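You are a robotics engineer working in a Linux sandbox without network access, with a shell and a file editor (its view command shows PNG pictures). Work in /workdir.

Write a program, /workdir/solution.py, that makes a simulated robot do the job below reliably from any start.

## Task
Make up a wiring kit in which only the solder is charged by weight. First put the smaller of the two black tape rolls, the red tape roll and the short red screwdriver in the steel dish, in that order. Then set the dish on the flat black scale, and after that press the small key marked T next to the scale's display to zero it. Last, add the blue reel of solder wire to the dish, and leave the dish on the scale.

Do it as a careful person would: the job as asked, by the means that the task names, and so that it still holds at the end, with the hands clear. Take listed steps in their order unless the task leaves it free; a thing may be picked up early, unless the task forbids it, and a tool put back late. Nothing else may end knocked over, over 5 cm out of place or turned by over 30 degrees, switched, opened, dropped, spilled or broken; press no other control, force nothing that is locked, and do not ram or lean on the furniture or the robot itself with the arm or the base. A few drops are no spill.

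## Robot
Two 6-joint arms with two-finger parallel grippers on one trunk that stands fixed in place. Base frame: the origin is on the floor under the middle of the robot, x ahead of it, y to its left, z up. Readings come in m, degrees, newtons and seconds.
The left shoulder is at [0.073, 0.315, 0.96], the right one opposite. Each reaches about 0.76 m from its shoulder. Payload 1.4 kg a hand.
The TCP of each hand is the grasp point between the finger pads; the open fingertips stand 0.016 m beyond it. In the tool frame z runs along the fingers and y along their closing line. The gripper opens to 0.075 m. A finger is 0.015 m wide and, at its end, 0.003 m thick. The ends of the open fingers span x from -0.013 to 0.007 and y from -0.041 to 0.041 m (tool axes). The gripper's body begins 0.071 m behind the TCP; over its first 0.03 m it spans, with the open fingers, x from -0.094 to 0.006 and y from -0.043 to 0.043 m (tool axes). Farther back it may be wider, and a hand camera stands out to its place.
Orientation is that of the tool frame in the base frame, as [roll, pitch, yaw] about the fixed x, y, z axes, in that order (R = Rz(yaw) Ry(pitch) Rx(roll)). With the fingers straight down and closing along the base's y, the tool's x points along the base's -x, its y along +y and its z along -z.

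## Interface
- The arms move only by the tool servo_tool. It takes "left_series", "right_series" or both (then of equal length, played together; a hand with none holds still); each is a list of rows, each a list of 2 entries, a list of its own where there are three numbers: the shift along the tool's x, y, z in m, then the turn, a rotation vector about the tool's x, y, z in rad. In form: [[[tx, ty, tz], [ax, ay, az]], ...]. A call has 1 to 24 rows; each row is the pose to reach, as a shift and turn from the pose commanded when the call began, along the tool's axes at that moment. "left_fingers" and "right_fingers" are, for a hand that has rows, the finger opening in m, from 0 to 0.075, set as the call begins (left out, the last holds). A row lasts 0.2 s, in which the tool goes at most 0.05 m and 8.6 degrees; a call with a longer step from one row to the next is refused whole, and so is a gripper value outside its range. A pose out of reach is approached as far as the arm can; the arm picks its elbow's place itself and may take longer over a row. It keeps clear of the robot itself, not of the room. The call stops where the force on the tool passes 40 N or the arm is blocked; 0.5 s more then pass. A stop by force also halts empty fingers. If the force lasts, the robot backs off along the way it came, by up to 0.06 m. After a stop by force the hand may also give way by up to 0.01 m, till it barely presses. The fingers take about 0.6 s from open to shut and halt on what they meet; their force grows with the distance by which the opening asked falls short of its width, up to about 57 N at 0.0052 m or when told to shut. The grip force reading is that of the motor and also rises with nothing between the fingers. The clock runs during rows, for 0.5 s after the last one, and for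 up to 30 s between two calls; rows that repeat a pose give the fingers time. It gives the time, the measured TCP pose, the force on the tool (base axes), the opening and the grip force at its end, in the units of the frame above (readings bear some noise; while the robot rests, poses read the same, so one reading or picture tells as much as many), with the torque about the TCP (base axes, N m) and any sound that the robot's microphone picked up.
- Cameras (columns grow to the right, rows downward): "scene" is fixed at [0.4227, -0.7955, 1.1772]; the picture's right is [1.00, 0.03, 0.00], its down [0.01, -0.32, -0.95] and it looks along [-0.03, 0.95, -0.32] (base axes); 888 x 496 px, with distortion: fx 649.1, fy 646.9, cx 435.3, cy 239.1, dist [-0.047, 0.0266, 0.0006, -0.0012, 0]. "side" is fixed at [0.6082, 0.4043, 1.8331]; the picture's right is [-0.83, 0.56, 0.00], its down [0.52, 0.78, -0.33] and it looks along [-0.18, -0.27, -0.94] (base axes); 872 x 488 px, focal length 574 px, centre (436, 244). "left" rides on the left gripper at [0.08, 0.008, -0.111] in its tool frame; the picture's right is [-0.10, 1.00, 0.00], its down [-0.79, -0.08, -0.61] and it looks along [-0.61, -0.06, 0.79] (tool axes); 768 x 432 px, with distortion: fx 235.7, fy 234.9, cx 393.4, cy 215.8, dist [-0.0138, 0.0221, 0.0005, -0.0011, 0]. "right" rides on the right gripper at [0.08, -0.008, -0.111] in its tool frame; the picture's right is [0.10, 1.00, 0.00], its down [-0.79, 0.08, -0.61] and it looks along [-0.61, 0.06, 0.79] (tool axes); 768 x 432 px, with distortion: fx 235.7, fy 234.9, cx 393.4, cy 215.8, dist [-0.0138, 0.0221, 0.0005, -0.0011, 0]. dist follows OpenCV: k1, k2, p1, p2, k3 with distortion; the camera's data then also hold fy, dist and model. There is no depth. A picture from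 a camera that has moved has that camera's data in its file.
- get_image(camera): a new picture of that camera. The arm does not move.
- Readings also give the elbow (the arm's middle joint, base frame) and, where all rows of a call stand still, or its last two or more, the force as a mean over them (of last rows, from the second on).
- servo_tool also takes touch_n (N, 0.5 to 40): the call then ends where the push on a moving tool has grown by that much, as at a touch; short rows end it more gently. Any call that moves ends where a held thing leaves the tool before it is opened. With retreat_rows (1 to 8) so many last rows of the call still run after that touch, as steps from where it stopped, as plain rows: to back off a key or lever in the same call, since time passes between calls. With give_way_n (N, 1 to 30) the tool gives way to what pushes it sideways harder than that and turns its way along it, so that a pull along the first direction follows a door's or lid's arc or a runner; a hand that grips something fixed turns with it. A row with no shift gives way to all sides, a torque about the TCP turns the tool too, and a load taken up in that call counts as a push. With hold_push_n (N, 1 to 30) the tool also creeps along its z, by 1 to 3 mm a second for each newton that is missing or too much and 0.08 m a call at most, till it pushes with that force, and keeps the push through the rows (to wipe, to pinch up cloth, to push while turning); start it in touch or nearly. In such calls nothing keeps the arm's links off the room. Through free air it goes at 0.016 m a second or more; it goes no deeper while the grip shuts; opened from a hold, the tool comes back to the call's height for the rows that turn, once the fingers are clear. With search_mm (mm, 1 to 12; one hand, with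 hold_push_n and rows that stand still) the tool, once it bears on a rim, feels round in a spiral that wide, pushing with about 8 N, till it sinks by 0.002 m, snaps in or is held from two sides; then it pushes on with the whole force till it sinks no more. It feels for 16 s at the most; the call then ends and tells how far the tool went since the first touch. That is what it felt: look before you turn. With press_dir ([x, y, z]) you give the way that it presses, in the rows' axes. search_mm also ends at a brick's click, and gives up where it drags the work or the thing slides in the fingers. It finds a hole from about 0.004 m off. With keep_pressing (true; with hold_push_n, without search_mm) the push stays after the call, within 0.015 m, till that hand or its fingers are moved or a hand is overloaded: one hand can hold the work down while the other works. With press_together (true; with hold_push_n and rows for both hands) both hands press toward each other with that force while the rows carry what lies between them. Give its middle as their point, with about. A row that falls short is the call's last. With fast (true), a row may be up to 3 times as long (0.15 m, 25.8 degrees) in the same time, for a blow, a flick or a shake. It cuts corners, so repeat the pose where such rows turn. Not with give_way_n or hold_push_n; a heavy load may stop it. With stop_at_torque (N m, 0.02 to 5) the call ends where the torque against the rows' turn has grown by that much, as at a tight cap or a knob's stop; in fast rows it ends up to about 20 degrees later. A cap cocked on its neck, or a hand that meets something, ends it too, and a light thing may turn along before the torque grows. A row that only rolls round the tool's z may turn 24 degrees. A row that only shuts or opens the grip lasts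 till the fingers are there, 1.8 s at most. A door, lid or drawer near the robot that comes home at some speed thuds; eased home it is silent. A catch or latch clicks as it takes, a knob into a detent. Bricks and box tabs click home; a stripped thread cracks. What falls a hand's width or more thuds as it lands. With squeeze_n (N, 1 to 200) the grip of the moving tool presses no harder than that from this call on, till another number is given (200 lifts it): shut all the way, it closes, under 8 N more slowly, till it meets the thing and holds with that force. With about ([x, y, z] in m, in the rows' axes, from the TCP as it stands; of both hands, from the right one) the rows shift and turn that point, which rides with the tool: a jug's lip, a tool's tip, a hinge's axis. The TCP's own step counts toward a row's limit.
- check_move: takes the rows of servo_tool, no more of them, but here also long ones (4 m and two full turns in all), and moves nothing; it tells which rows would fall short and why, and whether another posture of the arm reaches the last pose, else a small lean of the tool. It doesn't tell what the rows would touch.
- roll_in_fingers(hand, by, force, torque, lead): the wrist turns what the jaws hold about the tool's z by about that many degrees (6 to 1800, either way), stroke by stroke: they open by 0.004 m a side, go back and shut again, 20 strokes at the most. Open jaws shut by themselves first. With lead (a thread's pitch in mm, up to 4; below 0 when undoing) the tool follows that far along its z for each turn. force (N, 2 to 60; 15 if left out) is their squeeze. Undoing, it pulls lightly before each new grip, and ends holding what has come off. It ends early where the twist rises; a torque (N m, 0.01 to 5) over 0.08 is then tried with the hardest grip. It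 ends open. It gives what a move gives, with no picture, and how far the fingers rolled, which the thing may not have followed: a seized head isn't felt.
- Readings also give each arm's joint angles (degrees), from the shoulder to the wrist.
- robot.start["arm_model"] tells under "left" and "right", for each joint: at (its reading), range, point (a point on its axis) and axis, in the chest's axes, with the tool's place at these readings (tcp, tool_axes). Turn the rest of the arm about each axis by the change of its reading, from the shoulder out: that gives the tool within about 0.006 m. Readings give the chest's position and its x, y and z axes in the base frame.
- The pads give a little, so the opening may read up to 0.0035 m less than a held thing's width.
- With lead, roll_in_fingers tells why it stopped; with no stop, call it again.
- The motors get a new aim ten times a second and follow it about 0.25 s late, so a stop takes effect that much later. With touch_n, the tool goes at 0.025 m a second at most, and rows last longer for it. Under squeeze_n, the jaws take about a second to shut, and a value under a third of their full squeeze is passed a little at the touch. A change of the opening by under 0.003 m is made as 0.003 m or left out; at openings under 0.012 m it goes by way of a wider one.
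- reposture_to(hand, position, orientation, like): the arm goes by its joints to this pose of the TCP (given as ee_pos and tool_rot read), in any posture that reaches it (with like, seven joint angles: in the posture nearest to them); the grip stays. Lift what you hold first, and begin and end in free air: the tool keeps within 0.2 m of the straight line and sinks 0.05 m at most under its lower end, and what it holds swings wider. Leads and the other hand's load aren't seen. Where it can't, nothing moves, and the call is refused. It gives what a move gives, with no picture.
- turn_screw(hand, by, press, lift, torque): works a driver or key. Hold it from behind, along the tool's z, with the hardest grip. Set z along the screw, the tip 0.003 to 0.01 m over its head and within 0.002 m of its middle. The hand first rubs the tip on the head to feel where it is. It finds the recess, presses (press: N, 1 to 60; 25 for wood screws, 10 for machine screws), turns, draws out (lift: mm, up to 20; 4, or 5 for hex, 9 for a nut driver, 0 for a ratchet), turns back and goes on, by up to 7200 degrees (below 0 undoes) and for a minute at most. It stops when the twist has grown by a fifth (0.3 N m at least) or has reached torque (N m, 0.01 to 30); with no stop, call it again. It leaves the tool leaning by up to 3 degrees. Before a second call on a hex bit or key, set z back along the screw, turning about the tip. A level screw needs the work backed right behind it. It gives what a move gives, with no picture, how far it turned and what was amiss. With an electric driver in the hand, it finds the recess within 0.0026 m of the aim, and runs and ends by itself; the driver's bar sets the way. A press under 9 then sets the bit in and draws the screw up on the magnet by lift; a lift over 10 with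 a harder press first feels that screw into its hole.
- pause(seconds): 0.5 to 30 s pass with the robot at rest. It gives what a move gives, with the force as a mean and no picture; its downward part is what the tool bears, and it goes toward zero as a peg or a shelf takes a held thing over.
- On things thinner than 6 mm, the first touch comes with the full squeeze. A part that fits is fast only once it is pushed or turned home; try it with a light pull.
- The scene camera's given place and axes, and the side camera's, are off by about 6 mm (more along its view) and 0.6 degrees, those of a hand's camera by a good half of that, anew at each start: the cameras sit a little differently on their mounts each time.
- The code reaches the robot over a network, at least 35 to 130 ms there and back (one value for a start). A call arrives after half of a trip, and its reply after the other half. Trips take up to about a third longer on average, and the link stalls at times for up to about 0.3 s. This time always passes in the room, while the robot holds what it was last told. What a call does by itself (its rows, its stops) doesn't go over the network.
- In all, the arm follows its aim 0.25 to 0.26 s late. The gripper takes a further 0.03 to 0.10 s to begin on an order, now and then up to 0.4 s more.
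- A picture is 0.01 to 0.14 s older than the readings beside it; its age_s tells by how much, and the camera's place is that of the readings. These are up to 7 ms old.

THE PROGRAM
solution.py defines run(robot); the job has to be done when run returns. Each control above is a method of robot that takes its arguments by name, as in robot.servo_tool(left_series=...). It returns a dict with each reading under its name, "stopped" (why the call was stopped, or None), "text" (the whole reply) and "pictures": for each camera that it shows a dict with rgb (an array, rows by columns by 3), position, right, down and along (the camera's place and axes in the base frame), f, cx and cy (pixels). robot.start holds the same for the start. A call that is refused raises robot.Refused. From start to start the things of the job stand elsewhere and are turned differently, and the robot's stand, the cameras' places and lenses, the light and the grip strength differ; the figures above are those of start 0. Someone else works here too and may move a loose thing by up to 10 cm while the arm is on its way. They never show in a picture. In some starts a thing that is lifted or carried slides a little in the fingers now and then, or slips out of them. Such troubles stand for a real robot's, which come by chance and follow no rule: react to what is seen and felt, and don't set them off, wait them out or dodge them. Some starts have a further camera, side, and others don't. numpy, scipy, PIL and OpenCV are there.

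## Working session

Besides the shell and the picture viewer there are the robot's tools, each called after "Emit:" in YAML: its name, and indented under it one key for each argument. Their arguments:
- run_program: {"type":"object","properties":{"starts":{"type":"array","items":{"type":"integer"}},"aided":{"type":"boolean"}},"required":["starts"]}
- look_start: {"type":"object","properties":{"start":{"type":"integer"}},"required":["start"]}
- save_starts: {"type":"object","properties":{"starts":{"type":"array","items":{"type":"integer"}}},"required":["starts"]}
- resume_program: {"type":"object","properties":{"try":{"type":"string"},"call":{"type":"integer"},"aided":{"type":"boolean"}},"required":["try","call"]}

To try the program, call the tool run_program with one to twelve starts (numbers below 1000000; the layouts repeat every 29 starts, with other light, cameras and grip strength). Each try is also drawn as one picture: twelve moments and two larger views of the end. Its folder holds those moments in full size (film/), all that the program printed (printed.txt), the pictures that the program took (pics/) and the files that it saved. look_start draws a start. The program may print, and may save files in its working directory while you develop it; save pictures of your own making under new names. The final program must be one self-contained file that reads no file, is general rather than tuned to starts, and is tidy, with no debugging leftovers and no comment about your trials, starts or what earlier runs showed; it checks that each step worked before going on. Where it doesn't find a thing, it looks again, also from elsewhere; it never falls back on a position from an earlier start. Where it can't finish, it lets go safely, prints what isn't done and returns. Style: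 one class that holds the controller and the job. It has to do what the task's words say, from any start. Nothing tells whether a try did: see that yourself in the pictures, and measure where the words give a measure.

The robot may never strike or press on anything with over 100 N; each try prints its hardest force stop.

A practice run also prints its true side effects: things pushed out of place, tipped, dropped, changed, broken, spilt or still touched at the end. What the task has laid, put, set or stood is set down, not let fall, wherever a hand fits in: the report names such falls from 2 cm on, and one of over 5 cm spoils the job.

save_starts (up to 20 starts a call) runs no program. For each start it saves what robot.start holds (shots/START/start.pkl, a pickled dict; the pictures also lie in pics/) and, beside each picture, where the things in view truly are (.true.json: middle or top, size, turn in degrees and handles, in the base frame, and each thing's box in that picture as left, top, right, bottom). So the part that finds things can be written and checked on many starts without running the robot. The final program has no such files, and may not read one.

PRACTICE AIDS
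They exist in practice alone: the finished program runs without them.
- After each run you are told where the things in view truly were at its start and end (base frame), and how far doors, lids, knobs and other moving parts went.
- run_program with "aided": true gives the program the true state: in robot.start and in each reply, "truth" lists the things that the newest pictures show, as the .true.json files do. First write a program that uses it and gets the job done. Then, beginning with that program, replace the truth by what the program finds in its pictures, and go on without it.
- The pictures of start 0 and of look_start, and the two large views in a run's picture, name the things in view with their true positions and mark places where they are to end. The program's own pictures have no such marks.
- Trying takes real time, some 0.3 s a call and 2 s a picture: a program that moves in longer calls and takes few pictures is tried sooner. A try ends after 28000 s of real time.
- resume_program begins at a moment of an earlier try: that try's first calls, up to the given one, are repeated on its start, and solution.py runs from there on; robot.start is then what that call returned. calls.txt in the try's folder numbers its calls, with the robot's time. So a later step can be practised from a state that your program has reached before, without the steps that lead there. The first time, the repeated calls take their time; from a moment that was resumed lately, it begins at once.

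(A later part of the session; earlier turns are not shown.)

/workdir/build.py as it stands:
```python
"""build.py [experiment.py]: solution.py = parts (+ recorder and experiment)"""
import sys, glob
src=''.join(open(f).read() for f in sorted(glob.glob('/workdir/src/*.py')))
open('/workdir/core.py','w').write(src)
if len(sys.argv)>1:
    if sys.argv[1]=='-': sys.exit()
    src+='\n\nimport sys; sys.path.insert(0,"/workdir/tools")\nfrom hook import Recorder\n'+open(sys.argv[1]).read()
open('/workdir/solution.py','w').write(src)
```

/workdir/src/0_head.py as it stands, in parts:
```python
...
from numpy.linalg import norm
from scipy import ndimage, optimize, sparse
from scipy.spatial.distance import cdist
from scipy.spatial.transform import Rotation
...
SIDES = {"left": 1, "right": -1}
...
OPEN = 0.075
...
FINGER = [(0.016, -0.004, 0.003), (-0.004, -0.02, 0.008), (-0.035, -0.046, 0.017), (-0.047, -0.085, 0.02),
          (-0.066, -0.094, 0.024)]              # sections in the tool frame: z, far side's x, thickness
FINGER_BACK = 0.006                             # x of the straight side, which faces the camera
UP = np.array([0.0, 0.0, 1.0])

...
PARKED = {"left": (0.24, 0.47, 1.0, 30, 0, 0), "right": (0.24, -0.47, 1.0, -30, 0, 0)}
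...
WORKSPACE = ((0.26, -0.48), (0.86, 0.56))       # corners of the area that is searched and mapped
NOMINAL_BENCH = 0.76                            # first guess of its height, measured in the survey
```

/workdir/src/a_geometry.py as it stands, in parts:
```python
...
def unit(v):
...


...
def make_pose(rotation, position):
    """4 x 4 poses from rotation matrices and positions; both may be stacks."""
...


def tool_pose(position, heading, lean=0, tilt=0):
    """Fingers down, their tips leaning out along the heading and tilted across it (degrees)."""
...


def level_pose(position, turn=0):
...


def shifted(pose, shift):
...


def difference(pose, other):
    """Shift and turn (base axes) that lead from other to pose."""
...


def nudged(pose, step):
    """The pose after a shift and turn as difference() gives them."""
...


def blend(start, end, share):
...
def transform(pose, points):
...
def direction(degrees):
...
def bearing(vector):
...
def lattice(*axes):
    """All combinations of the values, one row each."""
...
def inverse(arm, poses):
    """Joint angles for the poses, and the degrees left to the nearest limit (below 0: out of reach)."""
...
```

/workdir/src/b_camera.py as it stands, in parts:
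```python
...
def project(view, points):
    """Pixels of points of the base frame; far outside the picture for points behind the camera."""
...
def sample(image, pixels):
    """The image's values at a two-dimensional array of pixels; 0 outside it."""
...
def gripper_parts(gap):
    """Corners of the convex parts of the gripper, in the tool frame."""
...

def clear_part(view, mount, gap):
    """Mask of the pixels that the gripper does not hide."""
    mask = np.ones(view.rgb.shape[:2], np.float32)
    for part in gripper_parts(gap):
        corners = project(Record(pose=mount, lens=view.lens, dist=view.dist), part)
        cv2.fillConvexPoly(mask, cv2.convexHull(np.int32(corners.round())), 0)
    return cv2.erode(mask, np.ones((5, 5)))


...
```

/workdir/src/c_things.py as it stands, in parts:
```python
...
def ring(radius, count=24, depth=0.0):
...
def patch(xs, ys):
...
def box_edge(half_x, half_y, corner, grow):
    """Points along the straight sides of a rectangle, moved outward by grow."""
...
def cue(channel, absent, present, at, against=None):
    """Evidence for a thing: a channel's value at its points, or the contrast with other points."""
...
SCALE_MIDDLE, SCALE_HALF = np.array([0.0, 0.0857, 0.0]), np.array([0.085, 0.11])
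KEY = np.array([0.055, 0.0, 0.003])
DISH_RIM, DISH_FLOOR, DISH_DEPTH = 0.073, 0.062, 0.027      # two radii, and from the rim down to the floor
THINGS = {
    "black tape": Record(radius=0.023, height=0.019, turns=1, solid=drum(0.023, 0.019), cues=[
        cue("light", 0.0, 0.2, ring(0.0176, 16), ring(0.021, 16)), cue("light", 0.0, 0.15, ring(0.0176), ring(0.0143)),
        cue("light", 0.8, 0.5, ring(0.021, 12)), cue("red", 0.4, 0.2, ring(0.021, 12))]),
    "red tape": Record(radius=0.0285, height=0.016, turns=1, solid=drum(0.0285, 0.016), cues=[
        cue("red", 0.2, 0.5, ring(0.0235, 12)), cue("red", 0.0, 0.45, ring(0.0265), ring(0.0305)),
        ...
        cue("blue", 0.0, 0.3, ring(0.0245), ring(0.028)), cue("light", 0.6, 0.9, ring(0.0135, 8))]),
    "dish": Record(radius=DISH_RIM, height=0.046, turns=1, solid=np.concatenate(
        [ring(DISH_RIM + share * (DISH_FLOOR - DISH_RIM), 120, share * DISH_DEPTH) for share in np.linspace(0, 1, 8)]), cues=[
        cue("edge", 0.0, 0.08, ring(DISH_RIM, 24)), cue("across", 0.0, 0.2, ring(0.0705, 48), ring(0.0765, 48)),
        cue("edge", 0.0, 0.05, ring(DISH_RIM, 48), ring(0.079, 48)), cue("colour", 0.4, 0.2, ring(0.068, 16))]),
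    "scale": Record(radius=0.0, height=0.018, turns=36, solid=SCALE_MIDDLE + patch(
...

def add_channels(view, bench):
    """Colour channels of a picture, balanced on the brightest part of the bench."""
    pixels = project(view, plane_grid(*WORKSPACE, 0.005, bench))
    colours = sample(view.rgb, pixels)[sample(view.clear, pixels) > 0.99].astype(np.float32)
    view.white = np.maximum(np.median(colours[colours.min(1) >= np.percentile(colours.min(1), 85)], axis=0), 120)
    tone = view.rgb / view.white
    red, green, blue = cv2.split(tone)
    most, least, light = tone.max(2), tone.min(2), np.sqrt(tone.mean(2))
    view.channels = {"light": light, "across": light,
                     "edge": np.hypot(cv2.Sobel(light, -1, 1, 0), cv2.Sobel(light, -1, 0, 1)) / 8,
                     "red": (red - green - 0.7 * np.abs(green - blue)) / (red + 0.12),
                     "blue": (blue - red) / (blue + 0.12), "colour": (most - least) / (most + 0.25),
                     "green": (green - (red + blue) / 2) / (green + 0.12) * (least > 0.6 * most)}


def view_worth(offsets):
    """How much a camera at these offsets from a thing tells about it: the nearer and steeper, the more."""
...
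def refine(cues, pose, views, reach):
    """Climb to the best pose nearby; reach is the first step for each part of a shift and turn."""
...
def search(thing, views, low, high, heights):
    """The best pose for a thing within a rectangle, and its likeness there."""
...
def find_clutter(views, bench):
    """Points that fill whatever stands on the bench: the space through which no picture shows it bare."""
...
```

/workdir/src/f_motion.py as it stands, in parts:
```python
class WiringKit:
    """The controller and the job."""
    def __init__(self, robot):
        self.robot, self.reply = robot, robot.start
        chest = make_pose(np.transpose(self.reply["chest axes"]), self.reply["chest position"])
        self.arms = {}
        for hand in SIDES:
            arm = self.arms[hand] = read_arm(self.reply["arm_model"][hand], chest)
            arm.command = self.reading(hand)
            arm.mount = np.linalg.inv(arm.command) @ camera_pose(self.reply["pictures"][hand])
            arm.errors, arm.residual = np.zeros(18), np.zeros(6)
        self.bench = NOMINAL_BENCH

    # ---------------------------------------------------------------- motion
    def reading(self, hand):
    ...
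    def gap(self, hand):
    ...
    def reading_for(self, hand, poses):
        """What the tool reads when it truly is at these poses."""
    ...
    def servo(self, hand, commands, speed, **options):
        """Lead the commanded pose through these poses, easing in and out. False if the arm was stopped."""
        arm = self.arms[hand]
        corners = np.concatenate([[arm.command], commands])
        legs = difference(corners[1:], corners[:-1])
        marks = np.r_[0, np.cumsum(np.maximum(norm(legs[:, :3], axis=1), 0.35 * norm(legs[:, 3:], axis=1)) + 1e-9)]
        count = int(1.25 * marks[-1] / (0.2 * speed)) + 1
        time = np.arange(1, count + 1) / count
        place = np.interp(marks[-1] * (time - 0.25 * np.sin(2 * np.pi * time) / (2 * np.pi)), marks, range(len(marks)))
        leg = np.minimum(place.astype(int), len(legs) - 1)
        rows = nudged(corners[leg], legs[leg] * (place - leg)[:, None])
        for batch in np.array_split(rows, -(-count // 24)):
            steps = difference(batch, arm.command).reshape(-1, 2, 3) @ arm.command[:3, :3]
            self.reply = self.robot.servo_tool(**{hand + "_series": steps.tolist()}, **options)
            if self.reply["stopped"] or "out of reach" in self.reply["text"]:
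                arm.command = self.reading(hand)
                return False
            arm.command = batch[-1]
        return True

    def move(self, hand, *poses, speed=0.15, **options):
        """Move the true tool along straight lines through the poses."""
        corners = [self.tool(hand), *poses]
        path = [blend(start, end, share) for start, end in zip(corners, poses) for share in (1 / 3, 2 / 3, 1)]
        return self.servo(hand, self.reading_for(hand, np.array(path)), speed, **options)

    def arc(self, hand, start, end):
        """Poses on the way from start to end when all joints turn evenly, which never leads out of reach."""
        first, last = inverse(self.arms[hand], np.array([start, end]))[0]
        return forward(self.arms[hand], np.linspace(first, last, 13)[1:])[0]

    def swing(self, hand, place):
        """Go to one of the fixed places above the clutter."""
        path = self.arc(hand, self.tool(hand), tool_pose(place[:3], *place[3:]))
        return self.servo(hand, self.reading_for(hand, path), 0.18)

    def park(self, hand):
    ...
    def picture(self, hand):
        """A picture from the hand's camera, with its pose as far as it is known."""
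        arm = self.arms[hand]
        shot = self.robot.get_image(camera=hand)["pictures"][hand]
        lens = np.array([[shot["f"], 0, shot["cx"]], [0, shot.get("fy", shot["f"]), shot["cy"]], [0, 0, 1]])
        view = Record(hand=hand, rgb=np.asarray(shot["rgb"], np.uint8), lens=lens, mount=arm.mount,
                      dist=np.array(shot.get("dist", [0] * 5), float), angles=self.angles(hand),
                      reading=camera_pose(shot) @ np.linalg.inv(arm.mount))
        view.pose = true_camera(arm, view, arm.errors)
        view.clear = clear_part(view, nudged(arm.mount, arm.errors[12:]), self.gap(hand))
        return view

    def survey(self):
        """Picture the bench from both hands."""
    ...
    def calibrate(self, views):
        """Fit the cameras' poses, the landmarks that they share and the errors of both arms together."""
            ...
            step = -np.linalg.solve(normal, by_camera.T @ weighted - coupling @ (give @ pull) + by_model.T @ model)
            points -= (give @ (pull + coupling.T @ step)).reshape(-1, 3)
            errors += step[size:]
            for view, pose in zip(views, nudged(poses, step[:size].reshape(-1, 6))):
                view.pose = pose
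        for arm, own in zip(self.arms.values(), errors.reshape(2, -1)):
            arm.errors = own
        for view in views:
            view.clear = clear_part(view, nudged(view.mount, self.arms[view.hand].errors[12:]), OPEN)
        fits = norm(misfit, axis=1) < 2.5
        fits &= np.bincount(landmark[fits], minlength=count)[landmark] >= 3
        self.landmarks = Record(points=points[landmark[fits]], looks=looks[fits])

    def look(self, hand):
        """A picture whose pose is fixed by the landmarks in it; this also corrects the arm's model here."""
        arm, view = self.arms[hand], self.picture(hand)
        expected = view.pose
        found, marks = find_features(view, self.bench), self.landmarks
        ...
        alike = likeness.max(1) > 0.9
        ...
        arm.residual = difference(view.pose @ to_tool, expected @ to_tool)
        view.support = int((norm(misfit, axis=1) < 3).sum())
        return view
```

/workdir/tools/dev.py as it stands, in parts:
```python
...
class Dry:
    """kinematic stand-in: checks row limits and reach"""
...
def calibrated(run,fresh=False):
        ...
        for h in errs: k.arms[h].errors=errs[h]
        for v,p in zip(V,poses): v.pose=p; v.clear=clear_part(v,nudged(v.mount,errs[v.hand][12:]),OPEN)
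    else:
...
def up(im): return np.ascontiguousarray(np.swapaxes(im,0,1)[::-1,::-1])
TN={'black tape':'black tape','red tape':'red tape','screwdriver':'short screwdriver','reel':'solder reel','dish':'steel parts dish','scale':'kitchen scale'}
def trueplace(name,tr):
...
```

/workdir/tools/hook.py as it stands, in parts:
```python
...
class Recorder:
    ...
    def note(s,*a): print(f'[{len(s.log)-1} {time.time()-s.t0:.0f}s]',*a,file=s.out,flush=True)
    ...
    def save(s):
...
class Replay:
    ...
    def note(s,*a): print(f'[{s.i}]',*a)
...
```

View /workdir/view/a.png

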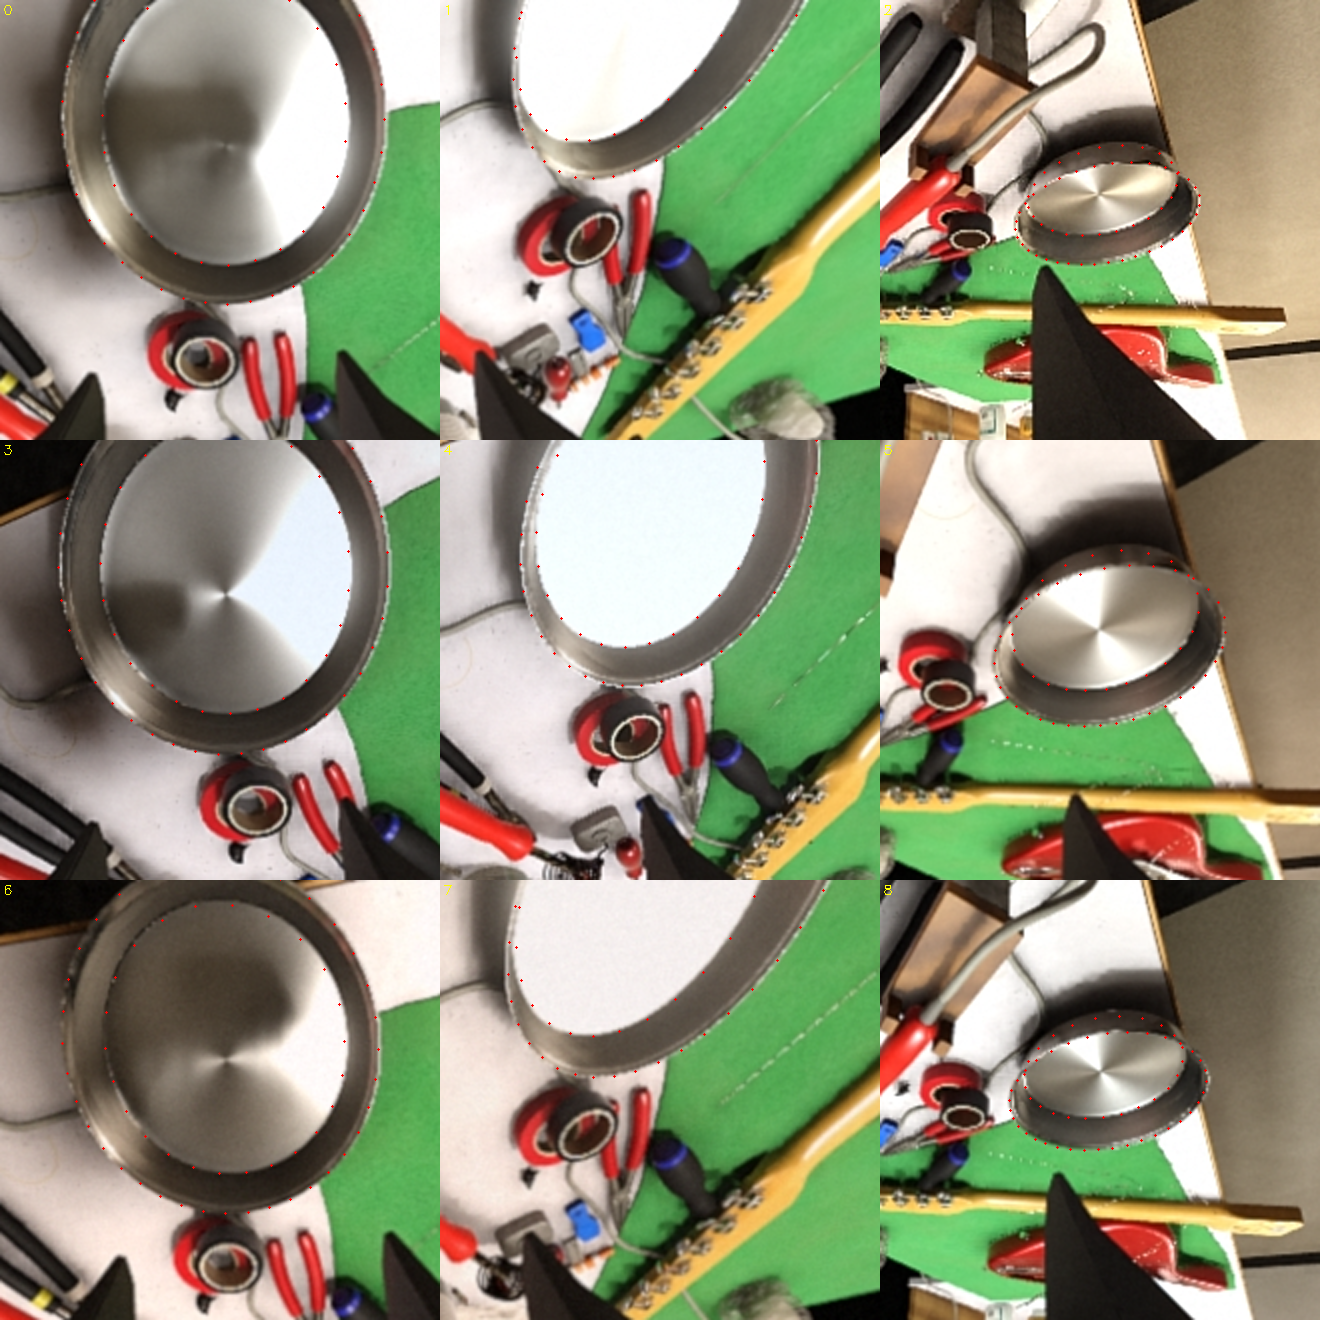

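```bash
cd /workdir; python3 - <<'E'
p='src/c_things.py'; s=open(p).read()
s=s.replace('DISH_RIM, DISH_FLOOR, DISH_DEPTH = 0.073, 0.062, 0.027      # two radii, and from the rim down to the floor',
'DISH_RIM, DISH_FLOOR, DISH_DEPTH = 0.0745, 0.063, 0.028     # two radii, and from the rim down to the floor\nDISH_FLARE = 20')
s=s.replace('Record(radius=DISH_RIM, height=0.046,','Record(radius=DISH_RIM, height=0.043,')
s=s.replace('''        cue("edge", 0.0, 0.08, ring(DISH_RIM, 24)), cue("across", 0.0, 0.2, ring(0.0705, 48), ring(0.0765, 48)),
        cue("edge", 0.0, 0.05, ring(DISH_RIM, 48), ring(0.079, 48)), cue("colour", 0.4, 0.2, ring(0.068, 16))]),''',
'''        cue("edge", 0.0, 0.08, ring(DISH_RIM)), cue("across", 0.0, 0.2, ring(DISH_RIM - 0.002, 48), ring(DISH_RIM + 0.002, 48)),
        cue("edge", 0.0, 0.05, ring(DISH_RIM, 48), ring(DISH_RIM + 0.005, 48)),
        cue("edge", 0.0, 0.08, ring(DISH_FLOOR, 36, DISH_DEPTH)), cue("colour", 0.4, 0.2, ring(0.07, 16, 0.005))]),''')
s=s.replace('''def add_channels(view, bench):''','''SCALE_OUTLINE = [cue("light", 0.0, 0.25, SCALE_MIDDLE + box_edge(*SCALE_HALF, 0.02, 0.005),
                     SCALE_MIDDLE + box_edge(*SCALE_HALF, 0.02, -0.005))]
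DISPLAY_ZERO = [cue("light", 0.0, 0.1, patch([0], [0]), patch([0], [0]))]


def add_channels(view, bench):''')
s+='''def fence_behind(scale, outward):
    """Points for a wall beyond the scale's far, outer edges; a pale wall does not show in the clutter."""
    middle = transform(scale, SCALE_MIDDLE[None])[0]
    offsets = lattice(np.arange(0.02, 0.22, 0.01), outward * np.arange(0.05, 0.22, 0.01), np.arange(0, 0.24, 0.01))
    return middle + offsets[(np.abs(offsets @ scale[:3, :2]) > SCALE_HALF + 0.005).any(1)]


def gripper_outline(gap):
    """Points on the fingers, the body and the camera, in the tool frame."""
    parts = [lattice(np.linspace(-0.094, FINGER_BACK, 6), np.linspace(-0.05, 0.05, 6), [-0.064]),
             lattice([-0.08, -0.044, -0.005], [-0.036, 0, 0.036], [-0.1, -0.14, -0.18]),
             lattice([0.066, 0.083, 0.103], [-0.025, 0, 0.025], [-0.098, -0.117, -0.136]), lattice([0.025, 0.045], [0], [-0.12])]
    ends, fars, thicks = np.array(FINGER[::-1]).T
    for z in (0.016, 0.009, 0.002, -0.006, -0.015, -0.025, -0.036, -0.047):
        outer = gap / 2 + np.interp(z, ends, thicks)
        parts.append(lattice(np.linspace(np.interp(z, ends, fars), FINGER_BACK, 3), [-outer, outer], [z]))
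    return np.concatenate(parts)


def crowding(poses, outline, obstacles, bench, margin):
    """For each pose of the tool, how far the points of its outline come within the margin of anything."""
    points = transform(poses, outline)
    distance = np.minimum(obstacles.query(points, distance_upper_bound=margin)[0], points[..., 2] - bench + 0.006)
    return (np.maximum(1 - distance / margin, 0) ** 3).sum(-1)


'''
open(p,'w').write(s)

p='src/0_head.py'; s=open(p).read()
s=s.replace('from scipy.spatial.distance import cdist','from scipy.spatial import KDTree\nfrom scipy.spatial.distance import cdist').replace('ndimage, optimize, sparse','ndimage, sparse')
s=s.replace('UP = np.array','PAD = np.array([-0.002, 0.0, 0.009])            # the point between the pads that is set on a thing\'s axis\nUP = np.array')
s=s.replace('NOMINAL_BENCH','HOVER = 0.045                                   # above its goal, where a hand takes a last look\nTRIES = 4\nNOMINAL_BENCH')
open(p,'w').write(s)

p='src/b_camera.py'; s=open(p).read()
s=s.replace('''def clear_part(view, mount, gap):
    """Mask of the pixels that the gripper does not hide."""
    mask = np.ones(view.rgb.shape[:2], np.float32)
    for part in gripper_parts(gap):''','''def clear_part(view, mount, parts):
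    """Mask of the pixels that these convex parts, which ride with the tool, do not hide."""
    mask = np.ones(view.rgb.shape[:2], np.float32)
    for part in parts:''')
open(p,'w').write(s)

p='tools/dev.py'; s=open(p).read()
s=s.replace('[12:]),OPEN)','[12:]),gripper_parts(OPEN))')
open(p,'w').write(s)

p='src/f_motion.py'; s=open(p).read()
s=s.replace('''        self.bench = NOMINAL_BENCH
''','''        self.bench, self.clutter, self.landmarks = NOMINAL_BENCH, None, None
        self.poses, self.contents, self.held = {}, [], None
''')
s=s.replace('''        """Lead the commanded pose through these poses, easing in and out. False if the arm was stopped."""''','''        """Lead the commanded pose through these poses, easing in and out."""''')
s=s.replace('''            if self.reply["stopped"] or "out of reach" in self.reply["text"]:
                arm.command = self.reading(hand)
                return False
            arm.command = batch[-1]
        return True
''','''            arm.command = self.reading(hand) if self.reply["stopped"] or "out of reach" in self.reply["text"] else batch[-1]
            if self.reply["stopped"]:
                raise RuntimeError(f"the {hand} arm was stopped: {self.reply['stopped']}")
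''')
a=s.index('    def move(self'); b=s.index('    def arc(self')
s=s[:a]+'''    def fingers(self, hand, opening):
        self.servo(hand, [self.arms[hand].command], 0.1, **{hand + "_fingers": float(np.clip(opening, 0, OPEN))})

    def settle(self, hand, goal, tolerance=0.0015, give=0.02):
        """Make up for the soft joints till the tool is at the goal, or trails its command by give. Returns what is left."""
        arm = self.arms[hand]
        for _ in range(7):
            error = difference(goal, self.tool(hand))
            lag = difference(arm.command, self.reading(hand))[:3]
            if np.abs(error * [1, 1, 1, 0.06, 0.06, 0.06]).max() < tolerance or lag @ unit(error[:3]) > give:
                break
            self.servo(hand, [nudged(arm.command, error)], 0.05)
        return difference(goal, self.tool(hand))[:3]

'''+s[b:]
s=s.replace("return self.servo(hand, self.reading_for(hand, path), 0.18)","self.servo(hand, self.reading_for(hand, path), 0.18)")
s=s.replace('''        view.clear = clear_part(view, nudged(arm.mount, arm.errors[12:]), self.gap(hand))
''','''        view.clear = clear_part(view, nudged(arm.mount, arm.errors[12:]), gripper_parts(self.gap(hand)) + self.load(hand))
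        arm.view = view
''')
s=s.replace("[12:]), OPEN)","[12:]), gripper_parts(OPEN))")
s=s.replace('''        view.support = int((norm(misfit, axis=1) < 3).sum())
''','''        view.support = int((norm(misfit, axis=1) < 3).sum())
        add_channels(view, self.bench)
''')
open(p,'w').write(s)
E
cat > src/g_plan.py <<'E'
    # -------------------------------------------------------------- planning

    def holds(self, hand):
        return self.held is not None and self.held.hand == hand

    def load(self, hand):
        """A list with the points of what this hand holds, in the tool frame."""
        return [transform(self.held.pose, THINGS[self.held.name].solid)] if self.holds(hand) else []

    def outline(self, hand, gap):
        return np.concatenate([gripper_outline(gap)] + [points[::7] for points in self.load(hand)])

    def obstacles(self, *ignored):
        """The clutter and the things of the job, as far as they are at rest."""
        if self.held:
            ignored += (self.held.name, *(self.contents if self.held.name == "dish" else []))
        solids = [transform(pose, THINGS[name].solid) for name, pose in self.poses.items() if name not in ignored]
        fence = fence_behind(self.poses["scale"], self.outward)
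        return KDTree(np.concatenate([self.clutter, fence] + solids), compact_nodes=False, balanced_tree=False)

    def strain(self, hand, poses):
        """A cost for poses near the limits of the joints, which soars for those out of reach."""
        margin = inverse(self.arms[hand], poses)[1]
        return np.maximum(1 - margin / 12, 0) ** 2 * 3 + np.maximum(3 - margin, 0) * 5

    def goal_costs(self, hand, goals, gap, *ignored):
        """How awkward each goal is for the hand to come down to."""
        routes = shifted(goals[:, None], np.outer([0, HOVER], UP))
        costs = self.strain(hand, routes).max(1)
        near = costs < costs.min() + 30
        costs[near] += crowding(goals[near], self.outline(hand, gap), self.obstacles(*ignored), self.bench, 0.018)
        return np.where(near, costs, np.inf)

    def travel(self, hand, goal):
        """Go to the goal by a way that is no higher than it must be to clear everything."""
        arm, start = self.arms[hand], self.tool(hand)
        shares = np.r_[0, 0, 0, np.linspace(0, 1, 13), 1, 1, 1]
        raised = np.r_[0.25, 0.5, 0.75, np.ones(13), 2 / 3, 1 / 3, 0]
        if self.holds(hand) and self.held.name == "dish":
            line = blend(start, goal, shares[:, None])
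        else:
            line = np.r_[[start], self.arc(hand, start, goal)][np.int32(np.round(12 * shares))]
        line[-4:] = goal
        lowest = min(start[2, 3], goal[2, 3])
        rise, pull = lattice(np.arange(0, 0.15, 0.015), [0, 0.03, 0.07]).T[:, :, None, None]
        inward = unit((arm.points[0] - line[:, :3, 3]) * [1, 1, 0])
        paths = shifted(line, raised[:, None] * (np.maximum(lowest + rise - line[:, 2:3, 3], 0) * UP + pull * inward))
        costs = self.strain(hand, paths).max(1) + 15 * (rise + pull).ravel()
        costs += crowding(paths, self.outline(hand, self.gap(hand)), self.obstacles(), self.bench, 0.035).sum(1) / 4
        self.servo(hand, self.reading_for(hand, paths[costs.argmin()]), 0.08 if self.holds(hand) else 0.15)

    def viewpoint(self, hand, target, radius, earlier):
        """A free pose from which the hand's camera sees the target well, from another side than the earlier views."""
        arm, tool = self.arms[hand], self.tool(hand)
        spread = np.linspace(-0.14, 0.14, 8)
        places = lattice(target[0] + spread, target[1] + spread, self.bench + np.array([0.14, 0.18]))[:, None]
        turns = bearing(target - arm.points[0]) + np.arange(-90, 91, 30)
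        if self.holds(hand):
            turns = level_pose([0, 0, 0], turns - bearing(tool[:3, 1]) + 90) @ tool
        else:
            turns = tool_pose([0, 0, 0], *lattice(turns, [0, 15, 30], [-25, 0, 25]).T)
        poses = make_pose(turns[:, :3, :3], places).reshape(-1, 4, 4)
        camera = Record(pose=arm.mount, lens=arm.view.lens, dist=arm.view.dist, rgb=arm.view.rgb)
        clear = clear_part(camera, arm.mount, gripper_parts(self.gap(hand)) + self.load(hand))
        seen = sample(clear, project(camera, transform(np.linalg.inv(poses), target + ring(radius + 0.01, 12)))).mean(1)
        offsets = (poses @ arm.mount)[:, :3, 3] - target
        costs = -4 * seen ** 3 * np.sqrt(view_worth(offsets))
        costs += 0.3 * norm(difference(poses, tool) * [3, 3, 3, 1, 1, 1], axis=1)
        for view in earlier:
            costs += 8 * np.maximum(0.55 - norm(unit(offsets) - unit(view.pose[:3, 3] - target), axis=1), 0)
        best = np.argsort(costs)[:1200]
        poses, obstacles = poses[best], self.obstacles()
        costs = costs[best] + self.strain(hand, poses)
        costs += crowding(poses, self.outline(hand, self.gap(hand)), obstacles, self.bench, 0.04)
        sight = target + offsets[best, None] * np.linspace(0.3, 0.8, 12)[:, None]
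        costs += 2 * np.isfinite(obstacles.query(sight, distance_upper_bound=0.012)[0]).any(1)
        return poses[costs.argmin()]

    def nearest_hand(self, point):
        return min(SIDES, key=lambda hand: norm(self.arms[hand].points[0] - point))

    def plan_grasp(self, name):
        """Hand, pose and opening to take a thing from its sides, with the fingertips just over what it lies on."""
        thing, pose = THINGS[name], self.poses[name]
        hand, opening = self.nearest_hand(self.poses["dish"][:3, 3]), min(2 * thing.radius + 0.02, OPEN)
        if thing.turns == 1:
            angles = lattice(np.arange(0, 360, 10), np.arange(0, 45, 8), [0])
        else:
            angles = lattice(bearing(pose[:3, 0]) + np.array([-5, 0, 5, 180]), np.arange(0, 58, 3), np.arange(-12, 13, 6))
        turns = tool_pose([0, 0, 0], *angles.T)
        tips = transform(turns, lattice([FINGER[0][1], FINGER_BACK], [0], [FINGER[0][0]]) - PAD)[..., 2].min(1)
        middle = pose[:3, 3] + (0.004 * pose[:3, 0] if thing.turns > 1 else 0)
        grasps = shifted(turns, middle + np.outer(0.004 - thing.height - tips, UP) - turns[:, :3, :3] @ PAD)
        costs = self.goal_costs(hand, grasps, opening, name) + (angles[:, 1] / 30) ** 2 + (angles[:, 2] / 12) ** 2
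        return hand, grasps[costs.argmin()], opening

    def pinches(self, dish):
        """Poses with the dish's wall between the fingers: a row for each place on the rim, a column for each grip."""
        around, side, lean = np.moveaxis(lattice(np.arange(0, 360, 15), [-1, 1], np.arange(-20, 31, 10)).reshape(24, -1, 3), -1, 0)
        wall = (DISH_RIM + DISH_FLOOR) / 2 * direction(around) - DISH_DEPTH / 2 * UP
        turns = tool_pose([0, 0, 0], around + 90 * side, lean, -DISH_FLARE * side)
        return dish @ shifted(turns, wall - turns[..., :3, :3] @ PAD)

    def plan_pinch(self):
        """Hand, pose and opening to take the dish by its wall such that it can be set on the scale as well."""
        opening, plans = 0.024, []
        here, there = self.pinches(self.poses["dish"]), self.pinches(self.seats_on_scale()[0, 0])
        for hand in SIDES:
            take, leave = (self.goal_costs(hand, poses.reshape(-1, 4, 4), opening, "dish").reshape(poses.shape[:2])
                           + self.strain(hand, shifted(poses, 0.08 * UP)) / 3 for poses in (here, there))
            costs = take + leave.min(0)
            plans.append((costs.min(), hand, here.reshape(-1, 4, 4)[costs.argmin()], opening))
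        return min(plans, key=lambda plan: plan[0])[1:]

    def seats_on_scale(self):
        """Poses for the dish on the scale, a little away from display and key: a row for each spot, a column for each turn."""
        spots = SCALE_MIDDLE + patch([0, -0.012], [0.015, 0.005, 0.025]) + THINGS["dish"].height * UP
        return level_pose(transform(self.poses["scale"], spots)[:, None], np.arange(0, 360, 10))

    def seats_in_dish(self, name):
        """Poses for a thing in the dish: the rolls side by side at its far wall, the screwdriver on them, the reel beside."""
        thing, dish = THINGS[name], self.poses["dish"]
        if name == "screwdriver":
            black, red = self.poses["black tape"][:3, 3], self.poses["red tape"][:3, 3]
            height = dish[2, 3] - DISH_DEPTH + THINGS["black tape"].height + thing.height
            return level_pose([*red[:2], height], bearing(black - red) + np.array([0, -8, 8]))
        spots = patch(*[np.arange(-0.04, 0.041, 0.001)] * 2)
        room = DISH_FLOOR - norm(spots, axis=1)
        spots = transform(dish, spots + (thing.height - DISH_DEPTH) * UP)
        for other in self.contents:
            room = np.minimum(room, cdist(spots[:, :2], transform(self.poses[other], THINGS[other].solid)[:, :2]).min(1))
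        if name in ROLL_SIDES:
            wish = direction(bearing(dish[:3, 3]) + self.outward * ROLL_SIDES[name])
            room = np.minimum(room, thing.radius + 0.003) + 0.2 * spots @ wish
        return level_pose(spots[room.argmax()], np.arange(0, 360, 10))

    def plan_release(self, seats, *ignored):
        """Hand, pose and opening to leave the held thing at one of these poses."""
        hand = self.held.hand
        goals, opening = seats.reshape(-1, 4, 4) @ np.linalg.inv(self.held.pose), self.gap(hand) + 0.012
        costs = self.goal_costs(hand, goals, opening, *ignored) + 0.5 * norm(difference(goals, self.tool(hand))[:, 3:], axis=1)
        return hand, goals[costs.argmin()], opening

    def plan_press(self):
        """Hand, pose and opening to set the shut fingers' tips on the key."""
        key = transform(self.poses["scale"], KEY[None])[0]
        hand, angles = self.nearest_hand(key), lattice(np.arange(0, 360, 15), [0, 8, 16, 24], [-16, -8, 0, 8, 16])
        turns = tool_pose([0, 0, 0], *angles.T)
        goals = shifted(turns, key - turns[:, :3, :3] @ [0.001, 0, FINGER[0][0]])
        costs = self.goal_costs(hand, goals, 0, "scale") + (norm(angles[:, 1:], axis=1) / 15) ** 2
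        costs += crowding(goals, gripper_outline(0), self.obstacles("scale"), 0, 0.04) / 4
        return hand, goals[costs.argmin()], 0

E
cat > src/h_job.py <<'E'
    # ---------------------------------------------------------------- finding

    def take_stock(self):
        """Survey the bench, find the things of the job and map the rest."""
        views = self.survey()
        self.calibrate(views)
        for view in views:
            add_channels(view, self.bench)
        found = {name: search(thing, views, *WORKSPACE, self.levels(name)) for name, thing in THINGS.items()}
        self.poses = {name: pose for name, (pose, _) in found.items()}
        self.bench = np.median([pose[2, 3] - THINGS[name].height for name, pose in self.poses.items()])
        self.outward = np.sign(self.poses["scale"][1, 3] - self.poses["dish"][1, 3])
        clutter = find_clutter(views, self.bench)
        for name, pose in self.poses.items():
            solid = KDTree(transform(pose, THINGS[name].solid)[:, :2])
            clutter = clutter[(solid.query(clutter[:, :2])[0] > 0.007) | (clutter[:, 2] > pose[2, 3] + 0.02)]
        self.clutter = clutter
        self.scores = {name: score for name, (_, score) in found.items()}

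    def levels(self, name):
        """Heights at which a thing's origin may be: on the bench, or on something flat."""
        return self.bench + THINGS[name].height + np.array([0, 0.017])

    def note_pose(self, name, pose):
        """Remember where a thing is; what lies in the dish goes with it."""
        motion = pose @ np.linalg.inv(self.poses[name])
        for each in [name] + (self.contents if name == "dish" else []):
            self.poses[each] = motion @ self.poses[each]

    def confirm(self, name, view):
        """Whether this view shows the thing where it is thought to be; small shifts are taken over."""
        cues = SCALE_OUTLINE if name == "scale" and self.held else THINGS[name].cues
        pose, score = refine(cues, self.poses[name], [view], [0.002, 0.002, 0, 0, 0, 0])
        if score < 0.55 or norm(pose[:3, 3] - self.poses[name][:3, 3]) > 0.006:
            return False
        self.note_pose(name, pose)
        return True

    def find(self, hand, name):
        """Look for a thing around its last known place from several sides, and wider if that fails. Returns the views."""
        thing, views, middle = THINGS[name], [], self.poses[name][:3, 3]
        for count in range(5):
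            self.travel(hand, self.viewpoint(hand, middle, thing.radius, views))
            views.append(self.look(hand))
            reach = 0.13 + 0.05 * count
            levels = np.r_[self.levels(name), self.poses[name][2, 3]]
            pose, score = search(thing, views, middle - reach, middle + reach, levels)
            if score > 0.55:
                if count:
                    self.note_pose(name, pose if thing.turns > 1 else make_pose(self.poses[name][:3, :3], pose[:3, 3]))
                    return views
                middle = pose[:3, 3]
        raise RuntimeError(f"the {name} is not to be seen")

    # --------------------------------------------------------------- handling

    def approach(self, name, plan):
        """Hover over the planned goal at a thing, make sure the thing is still there, and plan anew if it is not."""
        trusted = False
        for _ in range(TRIES):
            hand, goal, opening = plan()
            before = self.poses[name]
            for other in SIDES:
                if other != hand:
                    self.withdraw(other)
            self.travel(hand, shifted(goal, HOVER * UP))
            if not self.held:
                self.fingers(hand, opening)
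            self.settle(hand, shifted(goal, HOVER * UP), 0.003)
            if self.confirm(name, self.look(hand)) or trusted:
                return hand, self.poses[name] @ np.linalg.inv(before) @ goal, opening
            self.find(hand, name)
            trusted = norm(self.poses[name][:3, 3] - before[:3, 3]) < 0.006
        raise RuntimeError(f"the {name} does not stay in its place")

    def withdraw(self, hand):
        parked = tool_pose(PARKED[hand][:3], *PARKED[hand][3:])
        if norm(self.tool(hand)[:3, 3] - parked[:3, 3]) > 0.05:
            self.travel(hand, parked)

    def lower(self, hand, goal):
        """Come down on the goal in short steps. Returns how far above it the tool was held up."""
        for height in (0.028, 0.012):
            self.settle(hand, shifted(goal, height * UP), 0.002)
        return -self.settle(hand, goal)[2]

    def rise(self, hand, height=HOVER):
        goal = shifted(self.tool(hand), height * UP)
        self.servo(hand, [shifted(self.arms[hand].command, height * UP)], 0.05)
        self.settle(hand, goal, 0.005)

    def grips(self, hand, name):
        return name == "dish" or abs(self.gap(hand) - 2 * THINGS[name].radius) < 0.007

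    def pick(self, name, plan):
        hand, goal, _ = self.approach(name, plan)
        if self.lower(hand, goal) > 0.007:
            raise RuntimeError(f"the fingers meet something on the way to the {name}")
        self.fingers(hand, 0)
        if not self.grips(hand, name):
            raise RuntimeError(f"the fingers missed the {name}")
        grip = np.linalg.inv(self.tool(hand)) @ self.poses[name]
        grip[1, 3] *= name == "dish"
        self.held = Record(name=name, hand=hand, pose=grip, origin=self.poses[name])
        self.rise(hand)
        if not self.grips(hand, name):
            raise RuntimeError(f"the {name} slipped out")

    def set_down(self, hand, goal, opening):
        self.lower(hand, shifted(goal, -0.002 * UP))
        self.note_pose(self.held.name, self.tool(hand) @ self.held.pose)
        self.fingers(hand, opening)
        self.held = None
        self.rise(hand)

    # ---------------------------------------------------------------- the job

    def put_in_dish(self, name):
        if not self.held:
            self.pick(name, lambda: self.plan_grasp(name))
        hand, goal, opening = self.approach("dish", lambda: self.plan_release(self.seats_in_dish(name)))
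        self.set_down(hand, goal, opening)
        self.contents.append(name)
        self.fingers(hand, OPEN)
        views = self.find(hand, "dish")

    def move_dish(self):
        if not self.held:
            self.pick("dish", self.plan_pinch)
        self.look(self.held.hand)
        hand, goal, opening = self.approach("scale", lambda: self.plan_release(self.seats_on_scale(), "scale"))
        self.set_down(hand, goal, 0.024)
        self.withdraw(hand)
        self.find(self.nearest_hand(self.poses["dish"][:3, 3]), "dish")

    def zero_scale(self):
        hand, goal, _ = self.approach("scale", self.plan_press)
        self.lower(hand, shifted(goal, 0.003 * UP))
        self.settle(hand, shifted(goal, -0.008 * UP))
        self.rise(hand)
        self.fingers(hand, OPEN)
        self.find(hand, "scale")

    def work(self):
        self.take_stock()
        for name in ("black tape", "red tape", "screwdriver"):
            self.put_in_dish(name)
        self.move_dish()
        self.zero_scale()
        self.put_in_dish("reel")
        for hand in SIDES:
            self.withdraw(hand)


def run(robot):
    WiringKit(robot).work()
E
python3 - <<'E'
p='/workdir/src/c_things.py'; s=open(p).read()
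s=s.replace('DISH_FLARE = 20','DISH_FLARE = 20\nROLL_SIDES = {"black tape": 50, "red tape": -55}            # degrees round the dish from its far side')
open(p,'w').write(s)
E
python3 build.py -; cat > tools/trace.py <<'E'
# development only: logs the steps of the job
import numpy as np, pickle, time, sys, traceback
def install(K,R,G):
    """wrap methods of class K with logging to recorder R; G: globals of the solution"""
    looks=[]; depth=[0]
    def fp(p):
        z=p[:3,2]; h=G['bearing'](p[:3,1])-90
        return f'({p[0,3]:.4f},{p[1,3]:.4f},{p[2,3]:.4f} h{G["wrapped"](h):.0f} lean{np.degrees(np.arcsin(np.clip(z@G["direction"](h),-1,1))):.0f} tilt{-np.degrees(np.arcsin(np.clip(z@G["direction"](h+90),-1,1))):.0f})'
    def f(a):
        if isinstance(a,np.ndarray):
            if a.shape==(4,4): return fp(a) if a[2,2]<0 else f'[{a[0,3]:.4f},{a[1,3]:.4f},{a[2,3]:.4f} y{G["bearing"](a[:3,0]):.0f} t{np.degrees(a[0,2]):.0f},{np.degrees(a[1,2]):.0f}]'
            return str((a*1000).round(1)) if a.size<=6 else f'<{a.shape}>'
        if isinstance(a,(tuple,)): return ' '.join(f(x) for x in a)
        if isinstance(a,list): return f'<{len(a)}>'
        if isinstance(a,(float,np.floating)): return f'{a:.4f}'
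        if isinstance(a,(str,bool,int,np.bool_)): return str(a)
        return ''
    def wrap(name,extra=None,before=False):
        if not hasattr(K,name): return
        g=getattr(K,name)
        def w(s,*a,**k):
            if before: R.note(' '*depth[0]+'>'+name,f(a))
            depth[0]+=1; n=len(R.log)
            try: r=g(s,*a,**k)
            except RuntimeError as e:
                R.note(' '*depth[0]+name,'RAISED',e); raise
            finally: depth[0]-=1
            if not before or extra: R.note(' '*depth[0]+name,f(a),'->',f(r),extra(s,a,r,len(R.log)-n) if extra else '')
            return r
        setattr(K,name,w)
    def lag(s,a,r,n):
        h=a[0]; return f'n={n} lag={f(G["difference"](s.arms[h].command,s.reading(h))[:3])} F={s.reply[h+"_contact_force"]}'
    def look(s,a,r,n):
        d={k:v for k,v in vars(r).items() if k not in('rgb','channels','clear')}
        d.update(call=len(R.log)-1,gap=s.gap(a[0]),load=s.load(a[0]),held=s.held,poses=dict(s.poses),truth=dict(R.truth),errors=s.arms[a[0]].errors,tool=s.tool(a[0]),bench=s.bench,index=sum(1 for x in R.log if x[0]=='get_image'))
        if s.held: d['held']=G['Record'](**vars(s.held))
        looks.append(d); return f'#{len(looks)-1} res={(s.arms[a[0]].residual*[1e3,1e3,1e3,57,57,57]).round(1)}'
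    def stock(s,a,r,n):
        pickle.dump(dict(poses=s.poses,clutter=s.clutter,bench=s.bench,landmarks=s.landmarks,errors={h:s.arms[h].errors for h in s.arms},outward=s.outward),open('stock.pkl','wb'))
        return f'bench {s.bench:.4f} '+' '.join(f'{n}{f(p)}' for n,p in s.poses.items())
    for n in 'put_in_dish move_dish zero_scale pick set_down approach recover give_up check_contents'.split(): wrap(n,before=True)
    for n in 'plan_grasp plan_pinch plan_release plan_press lower confirm shows_zero'.split(): wrap(n)
    wrap('travel',lambda s,a,r,n:f'n={n} off={f(G["difference"](s.tool(a[0]),a[1])[:3])}')
    wrap('settle',lag); wrap('look',look); wrap('take_stock',stock); wrap('fingers',lambda s,a,r,n:f'gap {s.gap(a[0])} {s.reply[a[0]+"_gripper_force"]}')
    wrap('find',lambda s,a,r,n:f(s.poses[a[1]]),True); wrap('measure_grip',lambda s,a,r,n:f(s.tool(s.held.hand)@s.held.pose) if s.held else 'lost')
    names={id(t.cues):n for n,t in G['THINGS'].items()}
    inside=[0]
    def wrapf(name):
        g=G[name]
        def w(*a):
            inside[0]+=1; r=g(*a); inside[0]-=1
            if not inside[0]:
                cues=a[0].cues if name=='search' else a[0]
                R.note(' '*depth[0]+name,names.get(id(cues),'?'),f(r[0]),f'{r[1]:.2f}',(f'shift {f(r[0][:3,3]-a[1][:3,3])}' if name=='refine' else f'views {len(a[1])}'))
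            return r
        G[name]=w
    wrapf('search'); wrapf('refine')
    return looks
def traced(G,robot,Recorder,body):
    R=Recorder(robot); K=G['WiringKit']; looks=install(K,R,G)
    try: body(K(R))
    except Exception: R.note(traceback.format_exc()); print(traceback.format_exc()[-300:])
    finally: R.save(); pickle.dump(looks,open('looks.pkl','wb'))
E
mv tools/trace.py tools/tracer.py
cat > exp/e2.py <<'E'
from tracer import traced
def run(robot):
    traced(globals(),robot,Recorder,lambda k:k.work())
E
cat > /tmp/dry.py <<'E'
import sys; sys.path[:0]=['/workdir/tools']
from dev import *; import tracer
run=sys.argv[1]
R,k0,V=calibrated(run)
D=Dry(R.start); D.log=[]; D.truth={}; t0=time.time(); D.note=lambda *a: print(f'{time.time()-t0:.0f}s',*a) if 'settle' not in a[0] and 'fingers' not in a[0] else 0
K=WiringKit
def look(s,h):
    a=s.arms[h]; a.view=V[0]; return Record(pose=s.tool(h)@a.mount)
K.look=look; K.confirm=lambda *a:True; K.grips=lambda *a:True
def fingers(s,h,o): D.r[h+'_finger_gap']=o; D.r[h+'_gripper_force']=0; s.reply=D.r
K.fingers=fingers
op=K.pick
def pick(s,n,p): op(s,n,p); fingers(s,s.held.hand,2*THINGS[n].radius*(n!='dish'))
K.pick=pick
def find(s,h,n):
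    W=[]
    for i in range(2): s.travel(h,s.viewpoint(h,s.poses[n][:3,3],THINGS[n].radius,W)); W.append(s.look(h))
K.find=find
K.survey=lambda s:V
def cal(s,v):
    s.landmarks=k0.landmarks
    for h in SIDES: s.park(h)
K.calibrate=cal
os.chdir('/tmp'); tracer.install(K,D,vars(core))
k=K(D); k.work()
pickle.dump(D.path,open('/tmp/path.pkl','wb'))
E
python3 /tmp/dry.py runs/009_start19 2>&1 | cut -c1-230 | grep -v ' look \| lower \| confirm '
```

```text
6s  search black tape [0.5299,0.3193,0.7896 y0 t0,0] 0.81 views 19
9s  search red tape [0.5389,0.3063,0.7704 y0 t0,0] 0.57 views 19
15s  search screwdriver [0.6888,0.3148,0.7675 y10 t0,0] 0.78 views 19
17s  search reel [0.4190,0.0376,0.7829 y0 t0,0] 0.86 views 19
22s  search dish [0.4103,0.3349,0.7994 y0 t0,0] 0.75 views 19
29s  search scale [0.4796,-0.2458,0.7747 y-11 t0,0] 0.85 views 19
33s take_stock  ->  bench 0.7557 black tape[0.5299,0.3193,0.7896 y0 t0,0] red tape[0.5389,0.3063,0.7704 y0 t0,0] screwdriver[0.6888,0.3148,0.7675 y10 t0,0] reel[0.4190,0.0376,0.7829 y0 t0,0] dish[0.4103,0.3349,0.7994 y0 t0,0] scal
33s >put_in_dish black tape
33s  >pick black tape 
33s   >approach black tape 
33s    plan_grasp black tape -> left (0.5274,0.3172,0.7913 h40 lean8 tilt0) 0.0660 
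33s    travel left (0.5274,0.3172,0.8363 h40 lean8 tilt0) ->  n=0 off=[ 0. -0.  0.]
33s  >approach dish 
33s   plan_release <(36, 4, 4)> -> left (0.4431,0.3269,0.7921 h-0 lean8 tilt-0) 0.0580 
33s   travel left (0.4431,0.3269,0.8371 h-0 lean8 tilt-0) ->  n=0 off=[ 0. -0. -0.]
33s  >set_down left (0.4431,0.3269,0.7921 h-0 lean8 tilt-0) 0.0580
33s  >find left dish
34s   travel left (0.3903,0.2749,0.8957 h-24 lean0 tilt0) ->  n=0 off=[ 0. -0. -0.]
34s   travel left (0.4703,0.3149,0.8957 h66 lean0 tilt0) ->  n=0 off=[ 0. -0. -0.]
34s  find left dish ->  [0.4103,0.3349,0.7994 y0 t0,0]
34s >put_in_dish red tape
34s  >pick red tape 
34s   >approach red tape 
34s    plan_grasp red tape -> left (0.5357,0.3119,0.7752 h-60 lean32 tilt0) 0.0750 
34s    travel left (0.5357,0.3119,0.8202 h-60 lean32 tilt0) ->  n=0 off=[ 0. -0.  0.]
34s  >approach dish 
34s   plan_release <(36, 4, 4)> -> left (0.4031,0.3720,0.7922 h-70 lean32 tilt-0) 0.0690 
34s   travel left (0.4031,0.3720,0.8372 h-70 lean32 tilt-0) ->  n=0 off=[ 0. -0. -0.]
34s  >set_down left (0.4031,0.3720,0.7922 h-70 lean32 tilt-0) 0.0690
34s  >find left dish
35s   travel left (0.3903,0.3149,0.8957 h-54 lean0 tilt-25) ->  n=0 off=[ 0. -0. -0.]
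35s   travel left (0.3903,0.3549,0.8957 h-84 lean15 tilt-0) ->  n=0 off=[ 0. -0. -0.]
35s  find left dish ->  [0.4103,0.3349,0.7994 y0 t0,0]
35s >put_in_dish screwdriver
35s  >pick screwdriver 
35s   >approach screwdriver 
35s    plan_grasp screwdriver -> left (0.6860,0.3144,0.7744 h10 lean36 tilt0) 0.0470 
35s    travel left (0.6860,0.3144,0.8194 h10 lean36 tilt0) ->  n=0 off=[ 0. -0.  0.]
35s  >approach dish 
35s   plan_release <(3, 4, 4)> -> left (0.4030,0.3676,0.8109 h-36 lean36 tilt-0) 0.0390 
35s   travel left (0.4030,0.3676,0.8559 h-36 lean36 tilt-0) ->  n=0 off=[ 0. -0. -0.]
35s  >set_down left (0.4030,0.3676,0.8109 h-36 lean36 tilt-0) 0.0390
35s  >find left dish
35s   travel left (0.3903,0.3149,0.8957 h-54 lean0 tilt-25) ->  n=0 off=[ 0. -0. -0.]
36s   travel left (0.3903,0.3549,0.8957 h-84 lean15 tilt-0) ->  n=0 off=[ 0. -0. -0.]
36s  find left dish ->  [0.4103,0.3349,0.7994 y0 t0,0]
36s >move_dish 
36s  >pick dish 
36s   >approach dish 
36s    plan_pinch  -> left (0.3384,0.3337,0.7940 h-90 lean-20 tilt-19) 0.0240 
36s    travel left (0.3384,0.3337,0.8390 h-90 lean-20 tilt-19) ->  n=0 off=[ 0. -0. -0.]
36s  >approach scale 
36s   plan_release <(6, 36, 4, 4)> scale -> left (0.4294,-0.1092,0.8123 h-130 lean-20 tilt-19) 0.0120 
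36s   travel left (0.4294,-0.1092,0.8573 h-130 lean-20 tilt-19) ->  n=0 off=[ 0. -0. -0.]
36s  >set_down left (0.4294,-0.1092,0.8123 h-130 lean-20 tilt-19) 0.0240
36s  travel left (0.2400,0.4700,1.0000 h30 lean0 tilt0) ->  n=0 off=[-0.  0. -0.]
36s  >find right dish
Traceback (most recent call last):
  File "/tmp/dry.py", line 25, in <module>
    k=K(D); k.work()
            ~~~~~~^^
  File "/workdir/core.py", line 1001, in work
    self.move_dish()
    ~~~~~~~~~~~~~~^^
  File "/workdir/tools/tracer.py", line 24, in w
    try: r=g(s,*a,**k)
           ~^^^^^^^^^^
  File "/workdir/core.py", line 987, in move_dish
    self.find(self.nearest_hand(self.poses["dish"][:3, 3]), "dish")
    ~~~~~~~~~^^^^^^^^^^^^^^^^^^^^^^^^^^^^^^^^^^^^^^^^^^^^^^^^^^^^^^
  File "/workdir/tools/tracer.py", line 24, in w
    try: r=g(s,*a,**k)
           ~^^^^^^^^^^
  File "/tmp/dry.py", line 17, in find
    for i in range(2): s.travel(h,s.viewpoint(h,s.poses[n][:3,3],THINGS[n].radius,W)); W.append(s.look(h))
                                  ~~~~~~~~~~~^^^^^^^^^^^^^^^^^^^^^^^^^^^^^^^^^^^^^^^
  File "/workdir/core.py", line 763, in viewpoint
    camera = Record(pose=arm.mount, lens=arm.view.lens, dist=arm.view.dist, rgb=arm.view.rgb)
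                                         ^^^^^^^^
AttributeError: 'types.SimpleNamespace' object has no attribute 'view'
```

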